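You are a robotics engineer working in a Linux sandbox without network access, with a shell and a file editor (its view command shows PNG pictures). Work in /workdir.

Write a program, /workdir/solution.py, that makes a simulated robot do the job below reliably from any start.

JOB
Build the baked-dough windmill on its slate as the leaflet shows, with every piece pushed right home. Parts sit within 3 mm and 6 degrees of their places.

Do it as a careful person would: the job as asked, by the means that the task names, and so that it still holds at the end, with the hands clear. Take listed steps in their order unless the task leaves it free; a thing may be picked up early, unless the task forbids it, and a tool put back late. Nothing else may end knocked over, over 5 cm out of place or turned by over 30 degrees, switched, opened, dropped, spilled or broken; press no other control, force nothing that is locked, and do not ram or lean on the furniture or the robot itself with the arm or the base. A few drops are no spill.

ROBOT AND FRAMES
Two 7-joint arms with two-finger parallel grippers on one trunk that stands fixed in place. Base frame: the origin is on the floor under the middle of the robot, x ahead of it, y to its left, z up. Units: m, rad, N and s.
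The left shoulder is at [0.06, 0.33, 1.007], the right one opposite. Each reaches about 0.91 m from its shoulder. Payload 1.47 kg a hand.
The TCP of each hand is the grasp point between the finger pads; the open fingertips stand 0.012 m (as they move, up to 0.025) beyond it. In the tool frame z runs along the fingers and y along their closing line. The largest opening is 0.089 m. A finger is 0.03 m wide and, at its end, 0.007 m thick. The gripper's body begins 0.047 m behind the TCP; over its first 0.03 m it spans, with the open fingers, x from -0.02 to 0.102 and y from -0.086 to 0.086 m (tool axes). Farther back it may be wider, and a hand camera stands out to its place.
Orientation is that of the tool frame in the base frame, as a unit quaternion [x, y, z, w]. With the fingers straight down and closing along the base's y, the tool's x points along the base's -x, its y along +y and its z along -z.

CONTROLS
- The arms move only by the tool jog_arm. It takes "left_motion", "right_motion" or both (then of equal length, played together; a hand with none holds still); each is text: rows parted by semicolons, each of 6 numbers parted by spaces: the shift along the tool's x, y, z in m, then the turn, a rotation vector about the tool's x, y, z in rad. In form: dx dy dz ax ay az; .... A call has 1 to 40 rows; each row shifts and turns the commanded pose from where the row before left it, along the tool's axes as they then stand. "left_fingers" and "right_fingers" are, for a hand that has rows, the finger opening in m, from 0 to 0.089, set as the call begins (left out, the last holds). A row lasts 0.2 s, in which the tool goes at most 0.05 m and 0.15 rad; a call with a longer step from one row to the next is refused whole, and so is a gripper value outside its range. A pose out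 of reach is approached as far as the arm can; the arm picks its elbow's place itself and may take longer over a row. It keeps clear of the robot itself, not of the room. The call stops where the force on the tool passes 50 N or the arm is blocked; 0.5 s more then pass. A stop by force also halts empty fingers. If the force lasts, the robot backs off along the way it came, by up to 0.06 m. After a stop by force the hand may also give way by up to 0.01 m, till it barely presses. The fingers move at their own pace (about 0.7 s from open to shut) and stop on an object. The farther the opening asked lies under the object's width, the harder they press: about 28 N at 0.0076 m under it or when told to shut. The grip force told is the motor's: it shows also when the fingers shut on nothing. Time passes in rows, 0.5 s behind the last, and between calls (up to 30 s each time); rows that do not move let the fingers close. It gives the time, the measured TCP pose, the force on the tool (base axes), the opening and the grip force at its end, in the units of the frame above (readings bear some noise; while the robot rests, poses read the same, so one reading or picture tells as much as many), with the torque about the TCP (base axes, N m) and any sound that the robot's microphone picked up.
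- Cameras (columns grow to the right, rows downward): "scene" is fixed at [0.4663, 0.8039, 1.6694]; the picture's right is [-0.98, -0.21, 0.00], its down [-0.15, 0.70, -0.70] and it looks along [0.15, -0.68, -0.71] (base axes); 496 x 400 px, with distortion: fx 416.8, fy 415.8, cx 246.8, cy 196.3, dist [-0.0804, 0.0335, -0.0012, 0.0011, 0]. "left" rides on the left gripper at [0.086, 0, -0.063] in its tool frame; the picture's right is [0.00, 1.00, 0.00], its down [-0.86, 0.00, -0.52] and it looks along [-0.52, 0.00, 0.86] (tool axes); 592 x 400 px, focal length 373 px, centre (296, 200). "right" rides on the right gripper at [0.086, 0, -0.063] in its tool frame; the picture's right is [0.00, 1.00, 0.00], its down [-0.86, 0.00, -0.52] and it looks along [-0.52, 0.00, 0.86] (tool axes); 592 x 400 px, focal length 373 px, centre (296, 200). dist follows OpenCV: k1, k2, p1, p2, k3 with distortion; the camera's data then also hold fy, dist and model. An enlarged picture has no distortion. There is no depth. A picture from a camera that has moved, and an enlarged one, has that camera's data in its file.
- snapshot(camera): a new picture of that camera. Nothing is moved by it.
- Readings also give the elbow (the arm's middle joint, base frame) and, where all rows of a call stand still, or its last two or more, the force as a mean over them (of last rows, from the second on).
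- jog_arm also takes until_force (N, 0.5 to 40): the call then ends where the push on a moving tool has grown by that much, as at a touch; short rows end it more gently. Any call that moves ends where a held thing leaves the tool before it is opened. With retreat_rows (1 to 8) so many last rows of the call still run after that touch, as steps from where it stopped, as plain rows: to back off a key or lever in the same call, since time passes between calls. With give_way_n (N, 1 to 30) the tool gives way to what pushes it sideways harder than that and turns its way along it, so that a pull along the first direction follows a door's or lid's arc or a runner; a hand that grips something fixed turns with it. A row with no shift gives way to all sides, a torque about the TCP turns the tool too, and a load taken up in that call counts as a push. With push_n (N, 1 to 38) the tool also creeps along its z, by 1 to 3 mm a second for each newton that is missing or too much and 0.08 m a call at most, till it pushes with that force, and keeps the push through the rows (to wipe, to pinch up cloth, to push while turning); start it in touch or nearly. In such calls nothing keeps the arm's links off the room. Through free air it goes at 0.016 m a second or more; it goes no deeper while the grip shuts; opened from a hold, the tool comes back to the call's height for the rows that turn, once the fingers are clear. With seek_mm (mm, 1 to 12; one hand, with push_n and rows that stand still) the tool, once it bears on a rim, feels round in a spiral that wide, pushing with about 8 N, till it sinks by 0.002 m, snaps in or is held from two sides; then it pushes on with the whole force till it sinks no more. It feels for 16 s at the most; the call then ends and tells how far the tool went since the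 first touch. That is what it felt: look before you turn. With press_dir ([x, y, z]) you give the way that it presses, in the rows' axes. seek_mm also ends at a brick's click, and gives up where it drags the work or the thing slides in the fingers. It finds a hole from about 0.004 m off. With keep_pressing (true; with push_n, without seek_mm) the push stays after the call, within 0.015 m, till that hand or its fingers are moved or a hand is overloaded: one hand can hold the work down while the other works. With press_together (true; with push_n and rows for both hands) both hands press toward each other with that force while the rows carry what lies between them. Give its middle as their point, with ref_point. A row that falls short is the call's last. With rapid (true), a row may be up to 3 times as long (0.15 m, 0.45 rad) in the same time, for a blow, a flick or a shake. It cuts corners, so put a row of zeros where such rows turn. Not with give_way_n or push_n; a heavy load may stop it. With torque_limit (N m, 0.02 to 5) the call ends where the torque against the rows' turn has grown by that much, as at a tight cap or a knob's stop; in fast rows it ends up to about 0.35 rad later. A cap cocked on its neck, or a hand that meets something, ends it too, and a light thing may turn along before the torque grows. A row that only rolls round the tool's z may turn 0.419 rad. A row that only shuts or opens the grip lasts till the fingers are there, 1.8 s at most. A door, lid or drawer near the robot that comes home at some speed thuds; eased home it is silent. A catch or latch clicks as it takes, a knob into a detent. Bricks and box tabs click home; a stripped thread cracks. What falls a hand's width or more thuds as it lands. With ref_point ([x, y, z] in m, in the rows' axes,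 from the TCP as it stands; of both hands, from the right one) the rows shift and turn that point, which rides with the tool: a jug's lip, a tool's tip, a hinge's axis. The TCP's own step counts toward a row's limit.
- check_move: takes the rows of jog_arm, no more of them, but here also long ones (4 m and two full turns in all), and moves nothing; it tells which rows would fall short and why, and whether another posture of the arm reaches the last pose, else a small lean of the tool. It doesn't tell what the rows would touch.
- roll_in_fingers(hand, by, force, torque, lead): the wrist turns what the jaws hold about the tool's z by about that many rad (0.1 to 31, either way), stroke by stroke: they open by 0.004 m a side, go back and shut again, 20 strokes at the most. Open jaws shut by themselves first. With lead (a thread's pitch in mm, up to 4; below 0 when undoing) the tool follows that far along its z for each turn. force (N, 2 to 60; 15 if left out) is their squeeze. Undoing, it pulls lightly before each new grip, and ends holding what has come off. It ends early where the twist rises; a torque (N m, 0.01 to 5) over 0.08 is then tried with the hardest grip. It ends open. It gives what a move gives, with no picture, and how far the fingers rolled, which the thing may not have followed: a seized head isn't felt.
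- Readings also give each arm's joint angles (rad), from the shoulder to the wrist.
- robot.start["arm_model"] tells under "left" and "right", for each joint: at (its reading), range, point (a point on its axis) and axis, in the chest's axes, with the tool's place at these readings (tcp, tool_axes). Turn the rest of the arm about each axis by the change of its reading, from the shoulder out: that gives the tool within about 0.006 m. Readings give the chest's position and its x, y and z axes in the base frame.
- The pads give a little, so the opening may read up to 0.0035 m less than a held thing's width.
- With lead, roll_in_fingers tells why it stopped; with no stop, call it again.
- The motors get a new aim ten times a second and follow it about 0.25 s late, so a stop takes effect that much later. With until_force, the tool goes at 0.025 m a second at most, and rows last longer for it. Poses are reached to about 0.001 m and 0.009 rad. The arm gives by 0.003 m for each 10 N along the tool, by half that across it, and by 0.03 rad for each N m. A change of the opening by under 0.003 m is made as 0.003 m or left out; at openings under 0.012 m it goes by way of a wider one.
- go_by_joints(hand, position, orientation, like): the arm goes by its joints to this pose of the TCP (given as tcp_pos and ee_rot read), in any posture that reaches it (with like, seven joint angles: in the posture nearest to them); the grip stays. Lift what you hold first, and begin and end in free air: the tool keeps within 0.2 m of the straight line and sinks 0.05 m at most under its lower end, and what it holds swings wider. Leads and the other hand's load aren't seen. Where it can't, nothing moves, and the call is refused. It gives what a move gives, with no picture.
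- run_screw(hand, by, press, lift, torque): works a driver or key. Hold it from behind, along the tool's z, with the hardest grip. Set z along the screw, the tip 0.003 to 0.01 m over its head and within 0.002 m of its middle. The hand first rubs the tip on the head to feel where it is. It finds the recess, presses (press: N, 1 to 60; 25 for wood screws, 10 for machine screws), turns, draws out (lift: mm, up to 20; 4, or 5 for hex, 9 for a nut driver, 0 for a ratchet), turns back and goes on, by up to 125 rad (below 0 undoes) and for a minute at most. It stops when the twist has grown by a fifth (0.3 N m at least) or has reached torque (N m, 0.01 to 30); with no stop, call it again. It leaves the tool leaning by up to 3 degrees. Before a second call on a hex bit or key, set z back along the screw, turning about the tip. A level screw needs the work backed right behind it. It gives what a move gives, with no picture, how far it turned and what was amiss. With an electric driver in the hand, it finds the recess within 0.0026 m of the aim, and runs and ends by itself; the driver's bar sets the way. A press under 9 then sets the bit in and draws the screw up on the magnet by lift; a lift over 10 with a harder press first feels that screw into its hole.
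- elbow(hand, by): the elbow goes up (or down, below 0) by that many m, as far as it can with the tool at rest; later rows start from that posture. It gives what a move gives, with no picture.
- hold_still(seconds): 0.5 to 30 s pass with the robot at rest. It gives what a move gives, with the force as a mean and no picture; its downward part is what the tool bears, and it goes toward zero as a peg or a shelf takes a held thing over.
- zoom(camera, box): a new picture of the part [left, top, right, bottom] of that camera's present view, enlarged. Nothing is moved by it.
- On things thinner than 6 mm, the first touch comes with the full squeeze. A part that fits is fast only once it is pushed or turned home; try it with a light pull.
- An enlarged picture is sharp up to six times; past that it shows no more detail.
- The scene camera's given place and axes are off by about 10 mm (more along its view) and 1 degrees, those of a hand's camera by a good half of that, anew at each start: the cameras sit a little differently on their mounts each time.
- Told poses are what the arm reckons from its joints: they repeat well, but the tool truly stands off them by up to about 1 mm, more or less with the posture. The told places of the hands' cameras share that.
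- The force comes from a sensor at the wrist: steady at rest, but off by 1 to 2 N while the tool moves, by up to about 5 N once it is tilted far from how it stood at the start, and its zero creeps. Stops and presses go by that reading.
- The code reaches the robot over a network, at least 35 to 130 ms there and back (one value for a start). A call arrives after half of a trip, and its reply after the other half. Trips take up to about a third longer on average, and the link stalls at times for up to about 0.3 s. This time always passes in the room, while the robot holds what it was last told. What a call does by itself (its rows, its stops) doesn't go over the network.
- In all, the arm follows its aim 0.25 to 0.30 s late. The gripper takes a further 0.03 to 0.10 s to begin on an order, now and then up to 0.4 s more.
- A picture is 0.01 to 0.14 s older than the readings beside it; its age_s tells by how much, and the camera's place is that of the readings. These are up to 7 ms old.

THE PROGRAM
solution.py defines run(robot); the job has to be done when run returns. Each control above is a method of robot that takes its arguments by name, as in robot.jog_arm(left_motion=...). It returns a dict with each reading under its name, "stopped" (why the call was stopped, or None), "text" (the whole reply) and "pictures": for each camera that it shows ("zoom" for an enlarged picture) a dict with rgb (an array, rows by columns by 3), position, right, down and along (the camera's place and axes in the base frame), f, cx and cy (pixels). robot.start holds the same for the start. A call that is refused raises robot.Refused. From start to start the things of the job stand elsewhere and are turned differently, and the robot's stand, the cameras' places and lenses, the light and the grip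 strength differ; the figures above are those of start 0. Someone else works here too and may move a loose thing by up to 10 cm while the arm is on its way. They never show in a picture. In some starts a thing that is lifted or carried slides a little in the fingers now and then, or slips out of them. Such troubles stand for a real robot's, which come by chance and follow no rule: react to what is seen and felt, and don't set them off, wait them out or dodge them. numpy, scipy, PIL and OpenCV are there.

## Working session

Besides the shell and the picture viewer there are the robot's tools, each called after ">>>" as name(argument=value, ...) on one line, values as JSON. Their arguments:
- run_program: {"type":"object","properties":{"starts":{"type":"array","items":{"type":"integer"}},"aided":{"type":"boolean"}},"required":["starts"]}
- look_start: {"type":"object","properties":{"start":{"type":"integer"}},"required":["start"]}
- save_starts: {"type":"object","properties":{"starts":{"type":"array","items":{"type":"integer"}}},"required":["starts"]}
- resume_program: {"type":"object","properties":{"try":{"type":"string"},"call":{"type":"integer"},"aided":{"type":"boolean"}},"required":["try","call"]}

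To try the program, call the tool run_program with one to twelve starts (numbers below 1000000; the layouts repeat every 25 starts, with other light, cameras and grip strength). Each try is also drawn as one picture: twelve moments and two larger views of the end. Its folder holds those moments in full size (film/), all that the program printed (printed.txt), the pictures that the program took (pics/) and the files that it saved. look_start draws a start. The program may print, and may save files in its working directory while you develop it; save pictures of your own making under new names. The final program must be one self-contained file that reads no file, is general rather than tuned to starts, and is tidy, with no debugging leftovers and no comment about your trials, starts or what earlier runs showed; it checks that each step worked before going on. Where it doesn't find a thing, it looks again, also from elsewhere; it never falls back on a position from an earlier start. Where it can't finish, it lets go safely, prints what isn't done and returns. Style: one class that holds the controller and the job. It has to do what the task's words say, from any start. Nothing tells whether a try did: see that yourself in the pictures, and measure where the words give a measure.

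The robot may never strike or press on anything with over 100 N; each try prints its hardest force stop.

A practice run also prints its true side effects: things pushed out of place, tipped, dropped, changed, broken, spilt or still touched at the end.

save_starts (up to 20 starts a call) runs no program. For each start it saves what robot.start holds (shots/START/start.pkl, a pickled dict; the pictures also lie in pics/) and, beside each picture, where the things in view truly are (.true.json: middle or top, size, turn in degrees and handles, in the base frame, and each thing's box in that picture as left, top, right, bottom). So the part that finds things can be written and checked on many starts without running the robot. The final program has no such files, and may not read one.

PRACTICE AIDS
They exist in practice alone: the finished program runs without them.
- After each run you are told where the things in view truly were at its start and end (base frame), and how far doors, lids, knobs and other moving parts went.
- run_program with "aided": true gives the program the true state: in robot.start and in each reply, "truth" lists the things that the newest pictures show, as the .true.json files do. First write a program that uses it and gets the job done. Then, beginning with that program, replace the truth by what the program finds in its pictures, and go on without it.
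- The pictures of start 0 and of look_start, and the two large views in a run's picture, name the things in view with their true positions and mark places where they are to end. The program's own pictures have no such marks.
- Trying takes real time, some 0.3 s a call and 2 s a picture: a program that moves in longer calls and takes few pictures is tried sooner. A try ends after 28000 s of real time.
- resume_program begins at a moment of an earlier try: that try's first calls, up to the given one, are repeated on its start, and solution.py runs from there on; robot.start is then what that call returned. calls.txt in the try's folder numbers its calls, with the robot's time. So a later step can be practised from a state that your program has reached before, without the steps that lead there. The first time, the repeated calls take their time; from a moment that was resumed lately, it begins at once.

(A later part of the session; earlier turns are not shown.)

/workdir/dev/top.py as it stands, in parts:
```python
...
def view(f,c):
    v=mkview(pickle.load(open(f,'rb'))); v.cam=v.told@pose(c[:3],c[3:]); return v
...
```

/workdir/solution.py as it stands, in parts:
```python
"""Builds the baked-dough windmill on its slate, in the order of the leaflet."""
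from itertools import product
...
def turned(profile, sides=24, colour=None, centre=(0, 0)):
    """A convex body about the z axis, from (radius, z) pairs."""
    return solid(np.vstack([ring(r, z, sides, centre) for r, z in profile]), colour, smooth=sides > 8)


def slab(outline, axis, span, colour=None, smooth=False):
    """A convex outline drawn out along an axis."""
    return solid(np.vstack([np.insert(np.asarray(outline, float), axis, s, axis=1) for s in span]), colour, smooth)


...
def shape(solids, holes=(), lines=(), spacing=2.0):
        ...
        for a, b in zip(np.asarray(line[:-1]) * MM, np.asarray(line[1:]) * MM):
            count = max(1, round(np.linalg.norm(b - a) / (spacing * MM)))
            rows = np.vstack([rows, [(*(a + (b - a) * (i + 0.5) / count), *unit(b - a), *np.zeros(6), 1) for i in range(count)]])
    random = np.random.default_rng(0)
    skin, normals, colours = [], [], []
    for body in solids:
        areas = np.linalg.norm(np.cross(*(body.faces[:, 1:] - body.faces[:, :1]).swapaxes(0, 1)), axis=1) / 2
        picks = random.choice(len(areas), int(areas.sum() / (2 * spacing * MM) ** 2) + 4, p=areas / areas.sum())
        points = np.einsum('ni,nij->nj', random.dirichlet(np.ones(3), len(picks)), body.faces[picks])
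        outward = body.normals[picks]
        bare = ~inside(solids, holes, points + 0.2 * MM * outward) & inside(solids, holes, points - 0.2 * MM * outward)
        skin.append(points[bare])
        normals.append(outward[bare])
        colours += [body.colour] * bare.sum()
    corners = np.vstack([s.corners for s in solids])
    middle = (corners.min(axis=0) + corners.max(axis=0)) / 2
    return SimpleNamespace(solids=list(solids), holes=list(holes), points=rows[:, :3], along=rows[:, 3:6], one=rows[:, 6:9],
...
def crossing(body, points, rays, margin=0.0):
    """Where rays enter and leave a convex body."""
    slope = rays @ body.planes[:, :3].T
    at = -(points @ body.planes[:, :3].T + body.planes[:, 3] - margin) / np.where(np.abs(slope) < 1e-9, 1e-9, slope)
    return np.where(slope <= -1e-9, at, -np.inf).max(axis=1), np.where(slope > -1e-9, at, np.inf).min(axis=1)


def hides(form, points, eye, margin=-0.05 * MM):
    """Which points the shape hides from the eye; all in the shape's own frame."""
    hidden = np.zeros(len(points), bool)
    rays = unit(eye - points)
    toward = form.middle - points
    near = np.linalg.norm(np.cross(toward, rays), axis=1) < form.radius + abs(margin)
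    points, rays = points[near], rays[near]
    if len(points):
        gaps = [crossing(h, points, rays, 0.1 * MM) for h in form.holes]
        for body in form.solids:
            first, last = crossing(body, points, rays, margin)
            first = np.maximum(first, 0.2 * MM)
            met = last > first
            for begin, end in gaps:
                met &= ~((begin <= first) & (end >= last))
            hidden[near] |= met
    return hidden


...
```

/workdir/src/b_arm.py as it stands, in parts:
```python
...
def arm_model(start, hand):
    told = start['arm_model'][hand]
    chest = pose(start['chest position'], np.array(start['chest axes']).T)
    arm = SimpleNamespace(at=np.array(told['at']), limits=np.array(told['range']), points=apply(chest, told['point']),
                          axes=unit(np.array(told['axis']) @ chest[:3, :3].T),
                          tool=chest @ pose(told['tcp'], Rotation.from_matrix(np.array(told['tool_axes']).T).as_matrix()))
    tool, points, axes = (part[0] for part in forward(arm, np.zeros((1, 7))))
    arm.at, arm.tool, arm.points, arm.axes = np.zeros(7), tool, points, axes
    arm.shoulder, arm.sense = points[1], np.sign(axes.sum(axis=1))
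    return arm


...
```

View /workdir/dev/v.png

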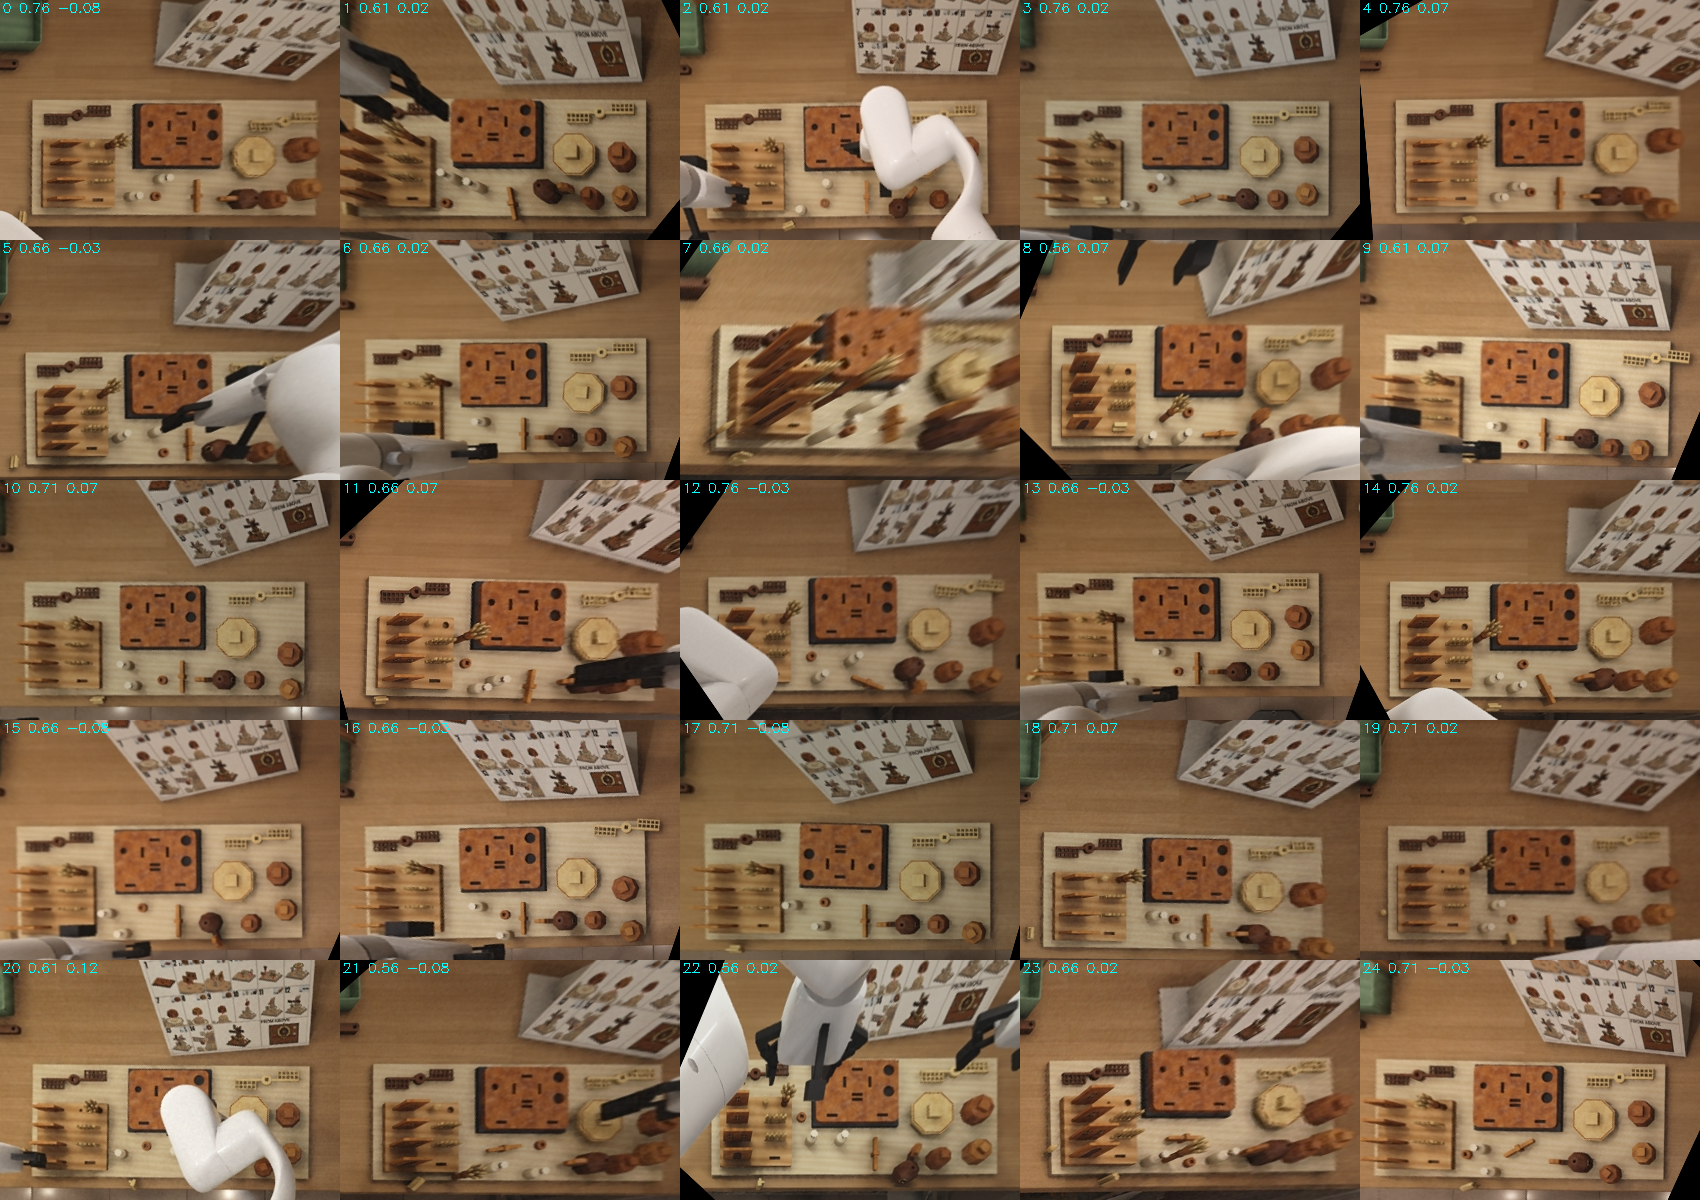

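```bash
cd /workdir
cat > src/a_geom.py <<'E'
"""Builds the baked-dough windmill on its slate, in the order of the leaflet."""
from functools import lru_cache
from itertools import product
from types import SimpleNamespace

import cv2
import numpy as np
from scipy.spatial import ConvexHull
from scipy.spatial.transform import Rotation

MM = 0.001
DEG = np.pi / 180
X, Y, Z = np.eye(3)


# ---------------------------------------------------------------- poses

def pose(place=(0, 0, 0), turn=(0, 0, 0)):
    """4 x 4 poses from places and rotation vectors."""
    place, turn = np.broadcast_arrays(np.asarray(place, float), np.asarray(turn, float))
    out = np.tile(np.eye(4), (*place.shape[:-1], 1, 1))
    out[..., :3, :3] = Rotation.from_rotvec(turn.reshape(-1, 3).copy()).as_matrix().reshape(*place.shape, 3)
    out[..., :3, 3] = place
    return out


def framed(place, x, y, z):
    """A pose from its place and its three axes."""
    return pose(place, Rotation.from_matrix(np.column_stack([x, y, z])).as_rotvec())


def at_mm(x, y, z):
    return pose(np.array([x, y, z]) * MM)


def spin(axis, degrees):
    return pose(turn=np.multiply.outer(np.radians(degrees), axis))


def shifted(frame, by):
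    return pose(by) @ frame


def inv(frame):
    out = frame.copy()
    out[..., :3, :3] = frame[..., :3, :3].swapaxes(-1, -2)
    out[..., :3, 3] = -np.einsum('...ij,...j->...i', out[..., :3, :3], frame[..., :3, 3])
    return out


def apply(frame, points):
    return np.asarray(points) @ frame[..., :3, :3].swapaxes(-1, -2) + (frame[..., None, :3, 3] if frame.ndim > 2 else frame[:3, 3])


def length(vectors):
    return np.linalg.norm(vectors, axis=-1)


def unit(vectors):
    return vectors / np.maximum(length(vectors), 1e-12)[..., None]


def turn_of(frame):
    return Rotation.from_matrix(frame[..., :3, :3]).as_rotvec()


def nudged(frame, about, change):
    """Poses shifted and turned about a point by six numbers each."""
    return pose(about + change[..., :3], change[..., 3:]) @ pose(-about) @ frame


def upright(up):
    """The least turn that brings a direction to the vertical."""
    axis = np.cross(up, Z)
    return pose(turn=(unit(axis) if length(axis) > 1e-6 else X) * np.arccos(np.clip(up[2], -1, 1)))


def directions(count):
    """Evenly spread unit vectors."""
    z = 1 - (2 * np.arange(count) + 1) / count
    angles = np.arange(count) * np.pi * (3 - np.sqrt(5))
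    return np.column_stack([np.sqrt(1 - z * z) * np.cos(angles), np.sqrt(1 - z * z) * np.sin(angles), z])


# ---------------------------------------------------------------- shapes (given in mm)

def solid(corners, colour=None, ragged=False):
    """A convex body with its face planes and edges; a ragged one has no clean outline."""
    hull = ConvexHull(np.asarray(corners, float) * MM)
    edges = []
    for i, (face, beside) in enumerate(zip(hull.simplices, hull.neighbors)):
        for k, j in enumerate(beside):
            one, other = hull.equations[i, :3], hull.equations[j, :3]
            if j > i and one @ other < 0.9999 and not ragged:
                edges.append((*hull.points[np.delete(face, k)], one, other))
    planes = hull.equations[np.unique(hull.equations.round(5), axis=0, return_index=True)[1]]
    return SimpleNamespace(corners=hull.points[hull.vertices], planes=planes, edges=edges, colour=colour,
                           faces=hull.points[hull.simplices], normals=hull.equations[:, :3])


def box(xs, ys, zs):
    """The corners of a box; a single number is a width about zero."""
    return np.array(list(product(*[(-s / 2, s / 2) if np.isscalar(s) else s for s in (xs, ys, zs)])), float)


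def block(xs, ys, zs, colour=None):
    return solid(box(xs, ys, zs), colour)


def ring(radius, z, sides, centre=(0, 0)):
    """A circle, or a square or octagon that measures radius from its middle to its sides."""
    angles = (np.arange(sides) + 0.5) * 2 * np.pi / sides
    reach = radius / np.cos(np.pi / sides) if sides <= 8 else radius
    return np.column_stack([centre[0] + reach * np.cos(angles), centre[1] + reach * np.sin(angles), np.full(sides, z)])


def turned(profile, colour=None, sides=24, centre=(0, 0), ragged=False):
    """A convex body about the z axis, from (radius, z) pairs."""
    return solid(np.vstack([ring(r, z, sides, centre) for r, z in profile]), colour, ragged)


def slab(outline, axis, span, colour=None, ragged=False):
    """A convex outline drawn out along an axis."""
    return solid(np.vstack([np.insert(np.asarray(outline, float), axis, s, axis=1) for s in span]), colour, ragged)


def gap_to(body, points):
    """How far points lie outside a convex body, at the least (below zero: inside)."""
    return (points @ body.planes[:, :3].T + body.planes[:, 3]).max(axis=-1)


def inside(solids, holes, points):
    filled = np.any([gap_to(s, points) < 0 for s in solids], axis=0)
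    return filled & ~np.any([gap_to(h, points) < 0 for h in holes], axis=0) if holes else filled


def along_edge(a, b, spacing):
    count = max(1, round(length(b - a) / spacing))
    return [(*(a + (b - a) * (i + 0.5) / count), *unit(b - a)) for i in range(count)]


def shape(solids, holes=(), lines=(), spacing=2.0):
    """Solids less holes, with points along all edges and over the skin; lines are painted loops."""
    rows = np.array([(*sample, *one, *other, one @ other < 0.5) for body in (*solids, *holes)
                     for a, b, one, other in body.edges for sample in along_edge(a, b, spacing * MM)])
    angles = (np.arange(16) + 0.37) * np.pi / 8
    round_edge = np.cos(angles)[:, None] * rows[:, None, 6:9] + np.sin(angles)[:, None] * np.cross(rows[:, 3:6], rows[:, 6:9])[:, None]
    filled = inside(solids, holes, rows[:, None, :3] + 0.2 * MM * round_edge).sum(axis=1)
    rows = rows[(filled > 0) & np.where(rows[:, 12] > 0, (filled < 16) & (filled != 8), filled <= 8)]
    painted = [(*sample, *np.zeros(6), 1) for loop in lines for a, b in zip(loop * MM, np.roll(loop, 1, axis=0) * MM)
               for sample in along_edge(a, b, spacing * MM)]
    rows = np.vstack([rows, *painted])
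    random = np.random.default_rng(0)
    skin, normals, colours = [], [], []
    for body in solids:
        areas = length(np.cross(*(body.faces[:, 1:] - body.faces[:, :1]).swapaxes(0, 1))) / 2
        picks = random.choice(len(areas), int(areas.sum() / (2 * spacing * MM) ** 2) + 4, p=areas / areas.sum())
        points = np.einsum('ni,nij->nj', random.dirichlet(np.ones(3), len(picks)), body.faces[picks])
        outward = body.normals[picks]
        bare = ~inside(solids, holes, points + 0.2 * MM * outward) & inside(solids, holes, points - 0.2 * MM * outward)
        skin.append(points[bare])
        normals.append(outward[bare])
        colours += [body.colour] * bare.sum()
    corners = np.vstack([s.corners for s in solids])
    middle = (corners.min(axis=0) + corners.max(axis=0)) / 2
    return SimpleNamespace(solids=list(solids), holes=list(holes), points=rows[:, :3], along=rows[:, 3:6], one=rows[:, 6:9],
                           other=rows[:, 9:12], sharp=rows[:, 12] > 0, skin=np.vstack(skin), normals=np.vstack(normals),
                           colours=np.array(colours), corners=corners, middle=middle, radius=length(corners - middle).max(),
                           cloud=np.vstack([rows[::2, :3], *skin, corners]), aspects=None)


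def crossing(body, points, rays, margin):
    """Where rays enter and leave a convex body."""
    slope = rays @ body.planes[:, :3].T
    at = -(points @ body.planes[:, :3].T + body.planes[:, 3] - margin) / np.where(np.abs(slope) < 1e-9, 1e-9, slope)
    return np.where(slope <= -1e-9, at, -np.inf).max(axis=1), np.where(slope > -1e-9, at, np.inf).min(axis=1)


def hides(form, points, eye, margin=-0.05 * MM):
    """Which points the shape hides from the eye; all in the shape's own frame."""
    hidden = np.zeros(len(points), bool)
    rays = unit(eye - points)
    near = length(np.cross(form.middle - points, rays)) < form.radius + abs(margin)
    points, rays = points[near], rays[near]
    if len(points):
        gaps = [crossing(h, points, rays, 0.1 * MM) for h in form.holes]
        for body in form.solids:
            first, last = crossing(body, points, rays, margin)
            first, last = np.maximum(first, 0.2 * MM), np.minimum(last, length(eye - points))
            met = last > first
            for begin, end in gaps:
                met &= ~((begin <= first) & (end >= last))
            hidden[near] |= met
    return hidden
E
python - <<'E'
s=open('/workdir/src/b_arm.py').read()
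s=s.replace("chest = pose(start['chest position'], np.array(start['chest axes']).T)","chest = framed(start['chest position'], *start['chest axes'])")
s=s.replace("""
                          tool=chest @ pose(told['tcp'], Rotation.from_matrix(np.array(told['tool_axes']).T).as_matrix()))""",""" tool=chest @ framed(told['tcp'], *told['tool_axes']))""")
open('/workdir/src/b_arm.py','w').write(s)
E
cat > src/c_parts.py <<'E'


# ---------------------------------------------------------------- the kit
# Every piece is drawn as it is mounted: z points away from its seat, y to the back of the mill.

TABLE = 0.74
HOLE = 10.5


def tab(colour):
    return solid(np.vstack([box(30, 8, (0, -6.5)), box(27, 6, (-9, -9))]), colour)


def slot(x, y, z=0, across=False):
    wide, deep = (4.6, 15.6) if across else (15.6, 4.6)
    return block((x - wide, x + wide), (y - deep, y + deep), (z - HOLE, z))


def bore(x, y, radius, z=0, depth=HOLE):
    return turned([(radius, z - depth), (radius, z)], centre=(x, y))


def rounded(wide, deep, radius):
    arc = ring(radius, 0, 24)[:, :2]
    return arc + np.sign(arc) * (np.array([wide, deep]) / 2 - radius)


def wall(wide, patches):
    return shape([block(wide, 8, (0, 52), 'brown'), tab('brown')] + [slab(p, 1, (-4.4, 4.4), 'dark') for p in patches])


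def window(x):
    return [(x - 7, 20), (x + 7, 20), (x - 7, 36), (x + 7, 36)]


def fence():
    pickets = [slab([(x - 3.8, 0), (x + 3.8, 0), (x - 3.8, 29), (x + 3.8, 29), (x, 34)], 1, (-3.7, 3.7), 'gold')
               for x in np.arange(-25, 26, 12.5)]
    return shape([block(62, 8, (0, 7), 'gold'), block(62, 6, (18, 24), 'gold'), tab('gold')] + pickets)


def storey(foot, top, socket, peg, colour):
    return shape([turned([(foot / 2, 0), (top / 2, 31)], colour, 8), block(peg, peg, (31, 41), colour)],
                 [block(socket + 1.2, socket + 1.2, (0, 11))])


def roof():
    dome = turned([(28, 0), (28, 30), (21, 42), (10, 48)], 'dark', 8)
    fan = slab(ring(18, 0, 16, (62, 30))[:, :2], 0, (-4, 4), 'orange', ragged=True)
    return shape([dome, block(10, (28, 52), (7, 22), 'dark'), fan],
                 [block(23.2, 23.2, (0, 11)), block(11.2, (-28, 14), (16.4, 27.6)), bore(0, 0, 4.6, 48, 15)],
                 [np.array([(x, -28.3, 22 + z) for x, z in [(-7.7, -7.7), (7.7, -7.7), (7.7, 7.7), (-7.7, 7.7)]])])


def sail(colour):
    solids, holes = [turned([(16, 0), (16, 10)], colour, 32), block(196, 8, (1.5, 8.5), colour)], [block(11.2, 11.2, (0, 10))]
    for s in (-1, 1):
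        solids.append(block((31.5 * s, 97.5 * s), (0, 29 * s), (2.5, 7.5), colour))
        holes += [block((s * x, s * (x + 8.8)), (s * y, s * (y + 8.8)), (2.5, 7.5)) for x in 35.3 + 12.4 * np.arange(5) for y in (4.1, 16.5)]
    return shape(solids, holes)


def piece(form, folds, grips, flips=False, sunk=None):
    """A kind of piece: its shape, the turns that leave it alike, where it may be held, how deep its foot goes into a hole."""
    alike = spin(Z, np.arange(folds) * 360 / folds)
    if flips:
        alike = np.vstack([alike, alike @ pose(form.middle) @ spin(X, 180) @ pose(-form.middle)])
    return SimpleNamespace(form=form, folds=folds, alike=alike, grips=grips, sunk=sunk)


def grip(axis, xs, ys, zs, worth=0.0, turns=(0,)):
    """Two opposite faces of a box that the pads may press, closing along an axis."""
    return [SimpleNamespace(axis=axis, corners=box(xs, ys, zs) * MM, worth=worth, turn=spin(Z, t)) for t in turns]


def kit():
    door = [(-12, 2), (12, 2)] + [(12 * np.cos(a), 28 + 12 * np.sin(a)) for a in np.linspace(0, np.pi, 9)]
    base = shape([slab(rounded(236, 176, 16), 2, (-12, 0), 'brown'), block(250, 190, (-22, -12), 'slate')],
                 [slot(0, y) for y in (61, -11, -25)] + [slot(x, 25, across=True) for x in (-36, 36)]
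                 + [slot(x, -70) for x in (-72, 72)] + [bore(-90, 30, 9.6), bore(90, 58, 15.6), bore(90, -2, 15.6)], spacing=3)
    rack = shape([block(220, 210, (-14, 0), 'wood')], [slot(*xy) for xy in RACK_SLOTS] + [bore(*xyr) for xyr in RACK_BORES], spacing=4)
    step = shape([block(36, (-12, 8), (0, 7), 'gold'), block(36, (-2, 8), (7, 14), 'gold'), tab('gold')], spacing=1.5)
    sack = shape([turned([(13, 0), (15, 3), (15, 22), (13, 27), (5.5, 35)], 'flour'), turned([(7, 33.5), (7, 36)], 'dark', 16),
                  turned([(5, 36), (9, 43)], 'flour', 16)], spacing=1.5)
    sheaf = shape([turned([(9, 0), (9, 30)], 'brown'), turned([(10.5, 30), (10.5, 33)], 'dark'), turned([(9, 33), (15, 55)], 'brown'),
                   turned([(16, 55), (19.5, 62), (20, 70), (12, 73)], 'gold', 16, ragged=True)], spacing=1.5)
    finial = shape([turned([(4, 0), (4, 14)], 'gold', 16), turned([(4, 14), (8.5, 18.5), (8.5, 26), (7, 30), (2, 36)], 'gold')], spacing=1)
    deck = shape([turned([(28, -9), (31, -5), (31, 0)], 'gold', 4), turned([(60, 0), (60, 9)], 'gold', 8), block(36, 36, (9, 18), 'gold')],
                 lines=[ring(r, 9.2, 8) for r in (55, 57.5)], spacing=2.5)
    axle = shape([block(10, 10, (-40, 52), 'orange'), block(18, 18, (0, 12), 'brown')], spacing=1.5)
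    cap = shape([turned([(13, 0), (13, 10)], 'brown', 32)], [block(11.2, 11.2, (0, 10))], spacing=1)
    wide_wall = grip(1, 60, 8, (0, 52)) + grip(0, 80, 6, (0, 52), 0.3)
    hub = grip(1, 1, 32, (0, 10), turns=(0,)) + grip(1, 1, 32, (0, 10), -0.2, turns=(-30, -15, 15, 30))
    return {
        'base': piece(base, 1, []),
        'rack': piece(rack, 1, []),
        'two-window wall': piece(wall(80, [window(-18), window(18)]), 2, wide_wall, sunk=0),
        'door wall': piece(wall(80, [door]), 2, wide_wall, sunk=0),
        'one-window wall': piece(wall(63, [window(0)]), 2, grip(1, 50, 8, (0, 52)) + grip(0, 63, 6, (0, 52)), sunk=0),
        'flour sack': piece(sack, 24, grip(1, 1, 30, (3, 23))),
        'doorstep': piece(step, 1, grip(0, 36, (-10, 8), (0, 12)) + grip(1, 34, (-12, 8), (0, 7), -0.3), sunk=0),
        'wheat sheaf': piece(sheaf, 24, grip(1, 1, 39.5, (59, 71)) + grip(1, 1, 18, (2, 29)), sunk=HOLE),
        'picket fence': piece(fence(), 2, grip(1, 50, 7.5, (0, 30)) + grip(0, 62, 6, (0, 24)), sunk=0),
        'gallery deck': piece(deck, 4, grip(1, 34, 36, (9, 17)) + grip(1, 56, 62, (-5, 0), -1.0)),
        'large storey': piece(storey(72, 65, 36, 30, 'brown'), 4, grip(1, 28, 30, (31, 40)) + grip(1, 26, 69, (2, 28), -1.0)),
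        'medium storey': piece(storey(64, 57, 30, 25, 'orange'), 4, grip(1, 23, 25, (31, 40)) + grip(1, 23, 61, (2, 28), -1.0)),
        'small storey': piece(storey(56, 48, 25, 22, 'brown'), 4, grip(1, 20, 22, (31, 40)) + grip(1, 20, 53, (2, 28), -1.0)),
        'roof': piece(roof(), 1, grip(0, 56, 23, (0, 30))),
        'finial': piece(finial, 24, grip(1, 1, 17, (18, 27)), sunk=HOLE),
        'axle': piece(axle, 4, grip(1, 16, 18, (0, 12)), flips=True),
        'dark sail': piece(sail('dark'), 2, hub),
        'light sail': piece(sail('gold'), 2, hub),
        'hub cap': piece(cap, 4, grip(1, 1, 26, (0, 10), turns=range(0, 90, 15)), flips=True),
    }


RACK_SLOTS = [(-55, y) for y in (-78, -26, 26, 78)] + [(55, y) for y in (-80, -26, 26)]
RACK_BORES = [(26, 78, 4.6), (82, 78, 9.6)]
E
cat > src/d_sight.py <<'E'


# ---------------------------------------------------------------- gripper

CAMERA = framed([0.086, 0, -0.063], Y, [-0.8566, 0, -0.516], [-0.516, 0, 0.8566])


def tip(opening):
    """How far the fingertips stand beyond the TCP."""
    return np.sqrt(0.055 ** 2 - (0.035465 - (0.0887 - opening) / 2) ** 2) - 0.030039


def finger_solids(opening):
    inner, end = opening / 2 / MM, tip(opening) / MM
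    solids = []
    for s in (-1, 1):
        for ys, half, front in (((0, 1.7), 15, end - 1.2), ((1.7, 6.5), 15.6, end)):
            outline = [(-half, end - 40), (half, end - 40)] + [(side * (half - 3 + 3 * np.cos(a)), front - 3 + 3 * np.sin(a))
                                                                for side in (-1, 1) for a in np.linspace(0, np.pi / 2, 3)]
            solids.append(slab(outline, 1, [s * (inner + y) for y in ys]))
        solids.append(solid(box(16, (s * inner, s * (inner + 14)), (end - 44, end - 8)), ragged=True))
    return solids


@lru_cache(maxsize=None)
def fingers(opening):
    return shape(finger_solids(opening))


@lru_cache(maxsize=None)
def gripper(millimetres):
    """The whole hand, for keeping clear of things."""
    inner, end = millimetres / 2, tip(millimetres * MM) / MM
    links = [solid(np.vstack([box(28, (s * (inner + 1), s * (inner + 20)), (end - 43, end - 44)), box(28, (s * 14, s * (53 + 0.75 * inner)), (-60, -46)),
                              box(28, (s * (inner + 1), s * (53 + 0.75 * inner)), (-40, -40))])) for s in (-1, 1)]
    body = solid(np.vstack([box(50, 104, (-47, -75)), box(76, 104, (-110, -150))]))
    return shape(finger_solids(millimetres * MM) + links + [body, block((-55, -25), 60, (-130, -70)), block((25, 112), 50, (-95, -47)),
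                                                            turned([(47, -150), (47, -290)], sides=12)], spacing=5)


# ---------------------------------------------------------------- pictures

def view_of(picture, hand, opening, mounts):
    """A hand camera's picture; mounts holds how each camera truly sits."""
    told = framed(picture['position'], picture['right'], picture['down'], picture['along'])
    image = cv2.GaussianBlur(np.asarray(picture['rgb'], np.float32), (0, 0), 0.8)
    return SimpleNamespace(hand=hand, told=told, tool=told @ inv(CAMERA), mounts=mounts, opening=opening, image=image, focal=picture['f'],
                           centre=np.array([picture['cx'], picture['cy']]) - 0.5, size=np.array(image.shape[1::-1]), maps=None, held=[])


def camera(view):
    return view.told @ view.mounts[view.hand]


def pixels(view, points):
    """Where points in the camera's frame appear."""
    return view.centre + view.focal * points[..., :2] / np.maximum(points[..., 2:], 1e-3)


def in_picture(view, spots, border=4):
    return np.all((spots > border) & (spots < view.size - 1 - border), axis=-1)


def sampled(image, spots):
    flat = spots.reshape(-1, spots.shape[-2], 2).astype(np.float32)
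    return cv2.remap(image, flat[..., 0], flat[..., 1], cv2.INTER_LINEAR, borderMode=cv2.BORDER_REPLICATE).reshape(*spots.shape[:-1], -1)


def outline(form, eye):
    """The edge samples of a shape that an eye in the shape's frame sees."""
    rays = eye - form.points
    index = np.flatnonzero(form.sharp | ((rays * form.one).sum(axis=1) * (rays * form.other).sum(axis=1) < 0))
    return index[~hides(form, form.points[index], eye)]


def unhidden(view, points, others):
    """Which points of the room the picture shows, past the fingers and other things."""
    eye = camera(view)
    seen = in_picture(view, pixels(view, apply(inv(eye), points)))
    for form, frame, margin in others:
        back = inv(frame)
        seen[seen] = ~hides(form, apply(back, points[seen]), apply(back, eye[:3, 3]), margin)
    return seen


def sighting(view, form, frame, others):
    """The edge points of a thing that a picture should show, with their directions."""
    index = outline(form, apply(np.linalg.inv(frame), camera(view)[:3, 3]))
    index = index[unhidden(view, apply(frame, form.points[index]), others)]
    return SimpleNamespace(view=view, points=form.points[index], along=form.along[index])


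def projected(view, points, along):
    """Pixels and unit normals of edge points in the camera's frame."""
    spots = pixels(view, points)
    ahead = unit(pixels(view, points + 0.1 * MM * along) - spots)
    return spots, np.stack([-ahead[..., 1], ahead[..., 0]], axis=-1)


def nearest_edges(view, spots, normals, reach):
    """How far across each spot the picture has an edge, in pixels, and how clear that edge is (0 to 1)."""
    steps = np.arange(-np.ceil(reach) - 1, np.ceil(reach) + 1.1, 0.5)
    line = spots[:, None] + steps[:, None] * normals[:, None]
    profile = sum(sampled(view.image, line + k * (normals[:, None, ::-1] * [1, -1])) for k in (-1.5, 0, 1.5)) / 3
    slope = length(profile[:, 2:] - profile[:, :-2]) / (profile[:, 1:-1].mean(axis=2) + 30)
    clarity = slope ** 2 / (slope ** 2 + 0.06 ** 2)
    peaks = (slope[:, 1:-1] >= slope[:, 2:]) & (slope[:, 1:-1] > slope[:, :-2])
    merit = peaks * np.sqrt(np.minimum(slope[:, 1:-1], 0.3)) * np.exp(-(steps[2:-2] / reach) ** 2)
    row, best = np.arange(len(spots)), merit.argmax(axis=1) + 1
    before, at, after = (slope[row, best + k] for k in (-1, 0, 1))
    return steps[best + 1] + np.clip(0.25 * (before - after) / np.minimum(before - 2 * at + after, -1e-6), -0.5, 0.5), clarity[row, best] * peaks.any(axis=1)


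def adjust(sightings, placing, spread, reaches):
    """Fits numbers, expected within spread of zero, so that placing(numbers) lays each sighting on its picture's edges."""
    numbers = np.zeros(len(spread))
    firmness = np.diag(1 / spread ** 2)
    for reach in reaches:
        frames = placing(numbers)
        trials = [placing(numbers + 1e-6 * one) for one in np.eye(len(spread))]
        rates, errors, weights = [np.zeros((0, len(spread)))], [[]], [[]]
        for i, seen in enumerate(sightings):
            if len(seen.points):
                spots, normals = projected(seen.view, apply(frames[i], seen.points), seen.along @ frames[i][:3, :3].T)
                offsets, clarity = nearest_edges(seen.view, spots, normals, reach)
                moved = pixels(seen.view, apply(np.array([t[i] for t in trials]), seen.points))
                rates.append(((moved - spots) * normals).sum(axis=2).T / 1e-6)
                errors.append(offsets)
                weights.append(clarity * min(1, 60 / len(spots)) / 0.6 ** 2)
        rates, errors, weights = np.vstack(rates), np.concatenate(errors), np.concatenate(weights)
        step = np.zeros(len(spread))
        for _ in range(4):
            trust = weights / (1 + ((errors - rates @ step) / (0.35 * reach)) ** 2)
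            firmness = (rates.T * trust) @ rates + np.diag(1 / spread ** 2)
            step = np.linalg.solve(firmness, (rates.T * trust) @ errors - numbers / spread ** 2)
        numbers = numbers + step
    return numbers, np.linalg.inv(firmness)


def agreement(sightings, frames):
    """How well edges that should show do show (0 to 1), and how many should."""
    marks = [[]]
    for seen, frame in zip(sightings, frames):
        if len(seen.points):
            offsets, clarity = nearest_edges(seen.view, *projected(seen.view, apply(frame, seen.points), seen.along @ frame[:3, :3].T), 1.5)
            marks.append(clarity * np.exp(-(offsets / 1.3) ** 2))
    marks = np.concatenate(marks)
    return marks.sum() / (len(marks) + 5), len(marks)
E
cat > build.sh <<'E'
#!/bin/sh
cd /workdir && cat src/[a-f]_*.py > dev/sol.py && [ "$1" = go ] && cp dev/sol.py solution.py
exit 0
E
chmod +x build.sh; ./build.sh; cat > dev/u.py <<'E'
import sys,pickle,time; sys.path.insert(0,'dev')
from sol import *
def load(f,mounts,hand=None):
    p=pickle.load(open(f,'rb')); h=hand or p['hand']; v=view_of(p,h,p['now'][h+'_opening'],mounts); v.rgb=p['rgb']; return v
def draw(v,items,scale=2,crop=None,gamma=0.75):
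    im=cv2.resize((255*(v.rgb/255.)**gamma).astype(np.uint8),None,fx=scale,fy=scale,interpolation=cv2.INTER_CUBIC); allp=[]
    for form,frame,others in items:
        s=sighting(v,form,frame,others)
        if not len(s.points): continue
        uv=pixels(v,apply(inv(camera(v))@frame,s.points)); allp.append(uv)
        for u in uv: cv2.circle(im,tuple(np.round(((u+.5)*scale-.5)*16).astype(int)),12,(0,255,255),-1,cv2.LINE_AA,4)
    if crop and allp:
        c=(np.vstack(allp).min(0)+np.vstack(allp).max(0))/2*scale; im=cv2.getRectSubPix(im,crop,tuple(map(float,c)))
    elif crop: im=np.zeros((crop[1],crop[0],3),np.uint8)
    return im
def sheet(ims,cols,name='dev/v.png'):
    ims=list(ims)+[np.zeros_like(ims[0])]*(-len(ims)%cols)
    cv2.imwrite(name,np.vstack([np.hstack(ims[i:i+cols]) for i in range(0,len(ims),cols)])[...,::-1])
STARTS=[0,1,2,4,7,8,9,12,18,19,21,23]
def truth(st): return pickle.load(open(f'runs/011_start{st}/truth.pkl','rb'))
def basepose(st):
    b=[t for t in truth(st) if t['name']=='windmill base'][0]; return pose(np.array(b['centre'])+[0,0,.011],[0,0,b['yaw']*DEG])
E
cat > dev/t.py <<'E'
from u import *
t=time.time(); K=kit(); print(time.time()-t,{k:(len(p.form.points),len(p.form.skin)) for k,p in K.items()})
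def calibrate(views,B,fviews,useF=True):
    h=views[0].hand; M=views[0].mounts; base=K['base'].form
    for reaches,sp in (((16,12,8,6),1),((5,3,2,2),1),((2,1.5,1.5),1)):
        M0=M[h]
        S=[sighting(v,base,B,[(gripper(round(v.opening/MM)),v.tool,3*MM)]) for v in views]
        F=[sighting(v,fingers(round(v.opening,4)),v.tool,[]) for v in fviews]
        def placing(x):
            m=inv(M0@pose(x[:3],x[3:6])); b=nudged(B,B[:3,3],x[6:12])
            return [m@inv(v.told@pose(e[:3],e[3:]))@b for v,e in zip(views,x[12:].reshape(-1,6))]+[m@inv(CAMERA)]*len(F)
        spread=np.concatenate([[8*MM]*3,[15e-3]*3,[10*MM,10*MM,1*MM,1e-3,1e-3,.05],np.tile([.4*MM]*3+[1e-3]*3,len(views))])
        x,C=adjust(S+F,placing,spread,reaches); M[h]=M0@pose(x[:3],x[3:6]); B=nudged(B,B[:3,3],x[6:12])
    fr=placing(x)
    return B,agreement(S,fr[:len(S)])[0],agreement(F,fr[len(S):])[0],np.sqrt(np.diag(C))[:6]*1000
out={}; ims=[]
for st in STARTS:
    M={'left':np.eye(4),'right':np.eye(4)}
    for h in M:
        V=[load(f'runs/011_start{st}/cal_{h}{i}.pkl',M) for i in range(3) if __import__('os').path.exists(f'runs/011_start{st}/cal_{h}{i}.pkl')]
        B0=basepose(st); t=time.time(); B,a,f,sd=calibrate(V,B0,V)
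        print(st,h,len(V),(M[h][:3,3]*1000).round(1),(turn_of(M[h])*1000).round(1),'B',((B-B0)[:3,3]*1000).round(1),round(a,2),round(f,2),sd.round(2),round(time.time()-t,1))
        if st in (0,18): 
            for k in (0,1): z=load(f'runs/011_start{st}/fin_{h}{k}.pkl',M); ims.append(draw(z,[(fingers(round(z.opening,4)),z.tool,[])],1)[:400,:440] if k==0 else draw(z,[(fingers(round(z.opening,4)),z.tool,[])],1)[:400,-440:])
    out[st]=M
pickle.dump(out,open('dev/mounts.pkl','wb')); sheet([cv2.resize(i,(440,400)) for i in ims],4)
E
python dev/t.py
```

```text
0.7460248470306396 {'base': (1824, 3011), 'rack': (904, 1602), 'two-window wall': (472, 701), 'door wall': (460, 699), 'one-window wall': (376, 578), 'flour sack': (1064, 497), 'doorstep': (406, 391), 'wheat sheaf': (1200, 806), 'picket fence': (638, 443), 'gallery deck': (1080, 1237), 'large storey': (668, 921), 'medium storey': (596, 776), 'small storey': (540, 646), 'roof': (956, 965), 'finial': (1080, 374), 'axle': (400, 542), 'dark sail': (1740, 712), 'light sail': (1740, 712), 'hub cap': (640, 401)}
0 left 3 [ 1.5  2.6 -1.6] [-1.8 13.3  6.3] B [0. 0. 0.] 0.0 0.5 [0.26 0.34 0.16 3.53 1.86 1.32] 0.2
0 right 3 [ 0.4 10.  -4.6] [ 90.2 -42.8 -87.7] B [0. 0. 0.] 0.0 0.24 [0.47 0.37 0.19 4.15 3.59 2.2 ] 0.2
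1 left 3 [ 2.3  4.  -3.6] [20.8 -7.  10.2] B [0. 0. 0.] 0.0 0.52 [0.28 0.34 0.16 3.54 2.   1.48] 0.2
1 right 3 [ 4.5 -1.  -0. ] [ 21.2 -48.6  -1.8] B [0. 0. 0.] 0.0 0.28 [0.51 0.56 0.27 5.87 3.56 2.58] 0.1
2 left 3 [ 1.6  5.6 -7.3] [26.8 -3.3 -3.9] B [0. 0. 0.] 0.0 0.47 [0.3  0.35 0.17 3.51 2.06 1.56] 0.1
2 right 3 [-5.7 -7.5  6. ] [-84.4  48.2 -41.8] B [0. 0. 0.] 0.0 0.32 [0.46 0.56 0.25 6.11 3.53 1.96] 0.1
4 left 3 [ 0.4 -2.2  6.5] [2.2 7.7 2.5] B [0. 0. 0.] 0.0 0.54 [0.28 0.35 0.18 3.89 2.06 1.46] 0.2
4 right 3 [ 0.4 -1.4 -0.7] [13.3  0.7 -2. ] B [0. 0. 0.] 0.0 0.53 [0.3  0.38 0.19 3.95 2.11 1.61] 0.2
7 left 3 [-0.2  1.2  4.7] [-19.6   8.4  -3.4] B [0. 0. 0.] 0.0 0.52 [0.26 0.33 0.15 3.57 1.96 1.29] 0.2
7 right 3 [-9.2 -8.5  8.4] [-76.2  76.4 -25.3] B [0. 0. 0.] 0.0 0.21 [0.46 0.58 0.31 6.45 3.5  2.16] 0.1
8 left 3 [4.5 0.8 0.6] [  3.2 -59.4 -30. ] B [0. 0. 0.] 0.0 0.37 [0.39 0.43 0.21 4.62 2.85 1.89] 0.2
8 right 3 [-8.  -6.2  6.5] [-78.6  71.1 -19.8] B [0. 0. 0.] 0.0 0.2 [0.43 0.58 0.3  6.38 3.24 2.07] 0.1
9 left 3 [ 2.3 -2.2  0.8] [-20.4   0.4  34. ] B [0. 0. 0.] 0.0 0.21 [0.54 0.59 0.33 5.96 4.08 2.79] 0.1
9 right 3 [-2.3  1.7  3.2] [25.6  3.5 -5.9] B [0. 0. 0.] 0.0 0.52 [0.31 0.36 0.18 3.93 2.2  1.59] 0.1
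12 left 3 [-3.6  7.5 -7.4] [ 55.8   3.9 -92.3] B [0. 0. 0.] 0.0 0.22 [0.44 0.5  0.24 5.24 2.97 2.51] 0.1
12 right 3 [-0.4 -0.1  4.2] [-3.5 -0.  -8.9] B [0. 0. 0.] 0.0 0.24 [0.63 0.48 0.25 5.39 4.85 2.81] 0.1
18 left 3 [0.9 2.3 1.8] [ 57.5 -36.5 -45.7] B [0. 0. 0.] 0.0 0.24 [0.69 0.53 0.24 5.9  5.27 2.8 ] 0.2
18 right 3 [-6.   0.9 -0.7] [-15.9  68.6  15.8] B [0. 0. 0.] 0.0 0.23 [0.5  0.58 0.29 5.49 3.73 3.07] 0.2
19 left 3 [-1.   6.5 -8.8] [14.2  2.6 -7.4] B [0. 0. 0.] 0.0 0.53 [0.27 0.26 0.1  2.74 1.91 1.29] 0.2
19 right 3 [-1.1  0.   2.3] [ 1.6  1.5 -7.3] B [0. 0. 0.] 0.0 0.53 [0.28 0.35 0.17 3.76 2.01 1.42] 0.1
21 left 3 [1.4 2.4 0. ] [ 9.7 -7.3  3.1] B [0. 0. 0.] 0.0 0.19 [0.61 0.42 0.25 4.52 4.47 3.02] 0.2
21 right 3 [-2.1  8.6 -8.2] [ 71.2  -1.6 -75.3] B [0. 0. 0.] 0.0 0.26 [0.41 0.45 0.21 4.69 2.89 2.26] 0.2
23 left 3 [ 2.6  8.  -6.7] [69.  -0.2 64.4] B [0. 0. 0.] 0.0 0.25 [0.44 0.47 0.24 4.86 3.15 2.31] 0.2
23 right 3 [-1.1  5.1  3.4] [39.3  5.1 -8.8] B [0. 0. 0.] 0.0 0.48 [0.31 0.31 0.16 3.51 2.23 1.64] 0.2
```

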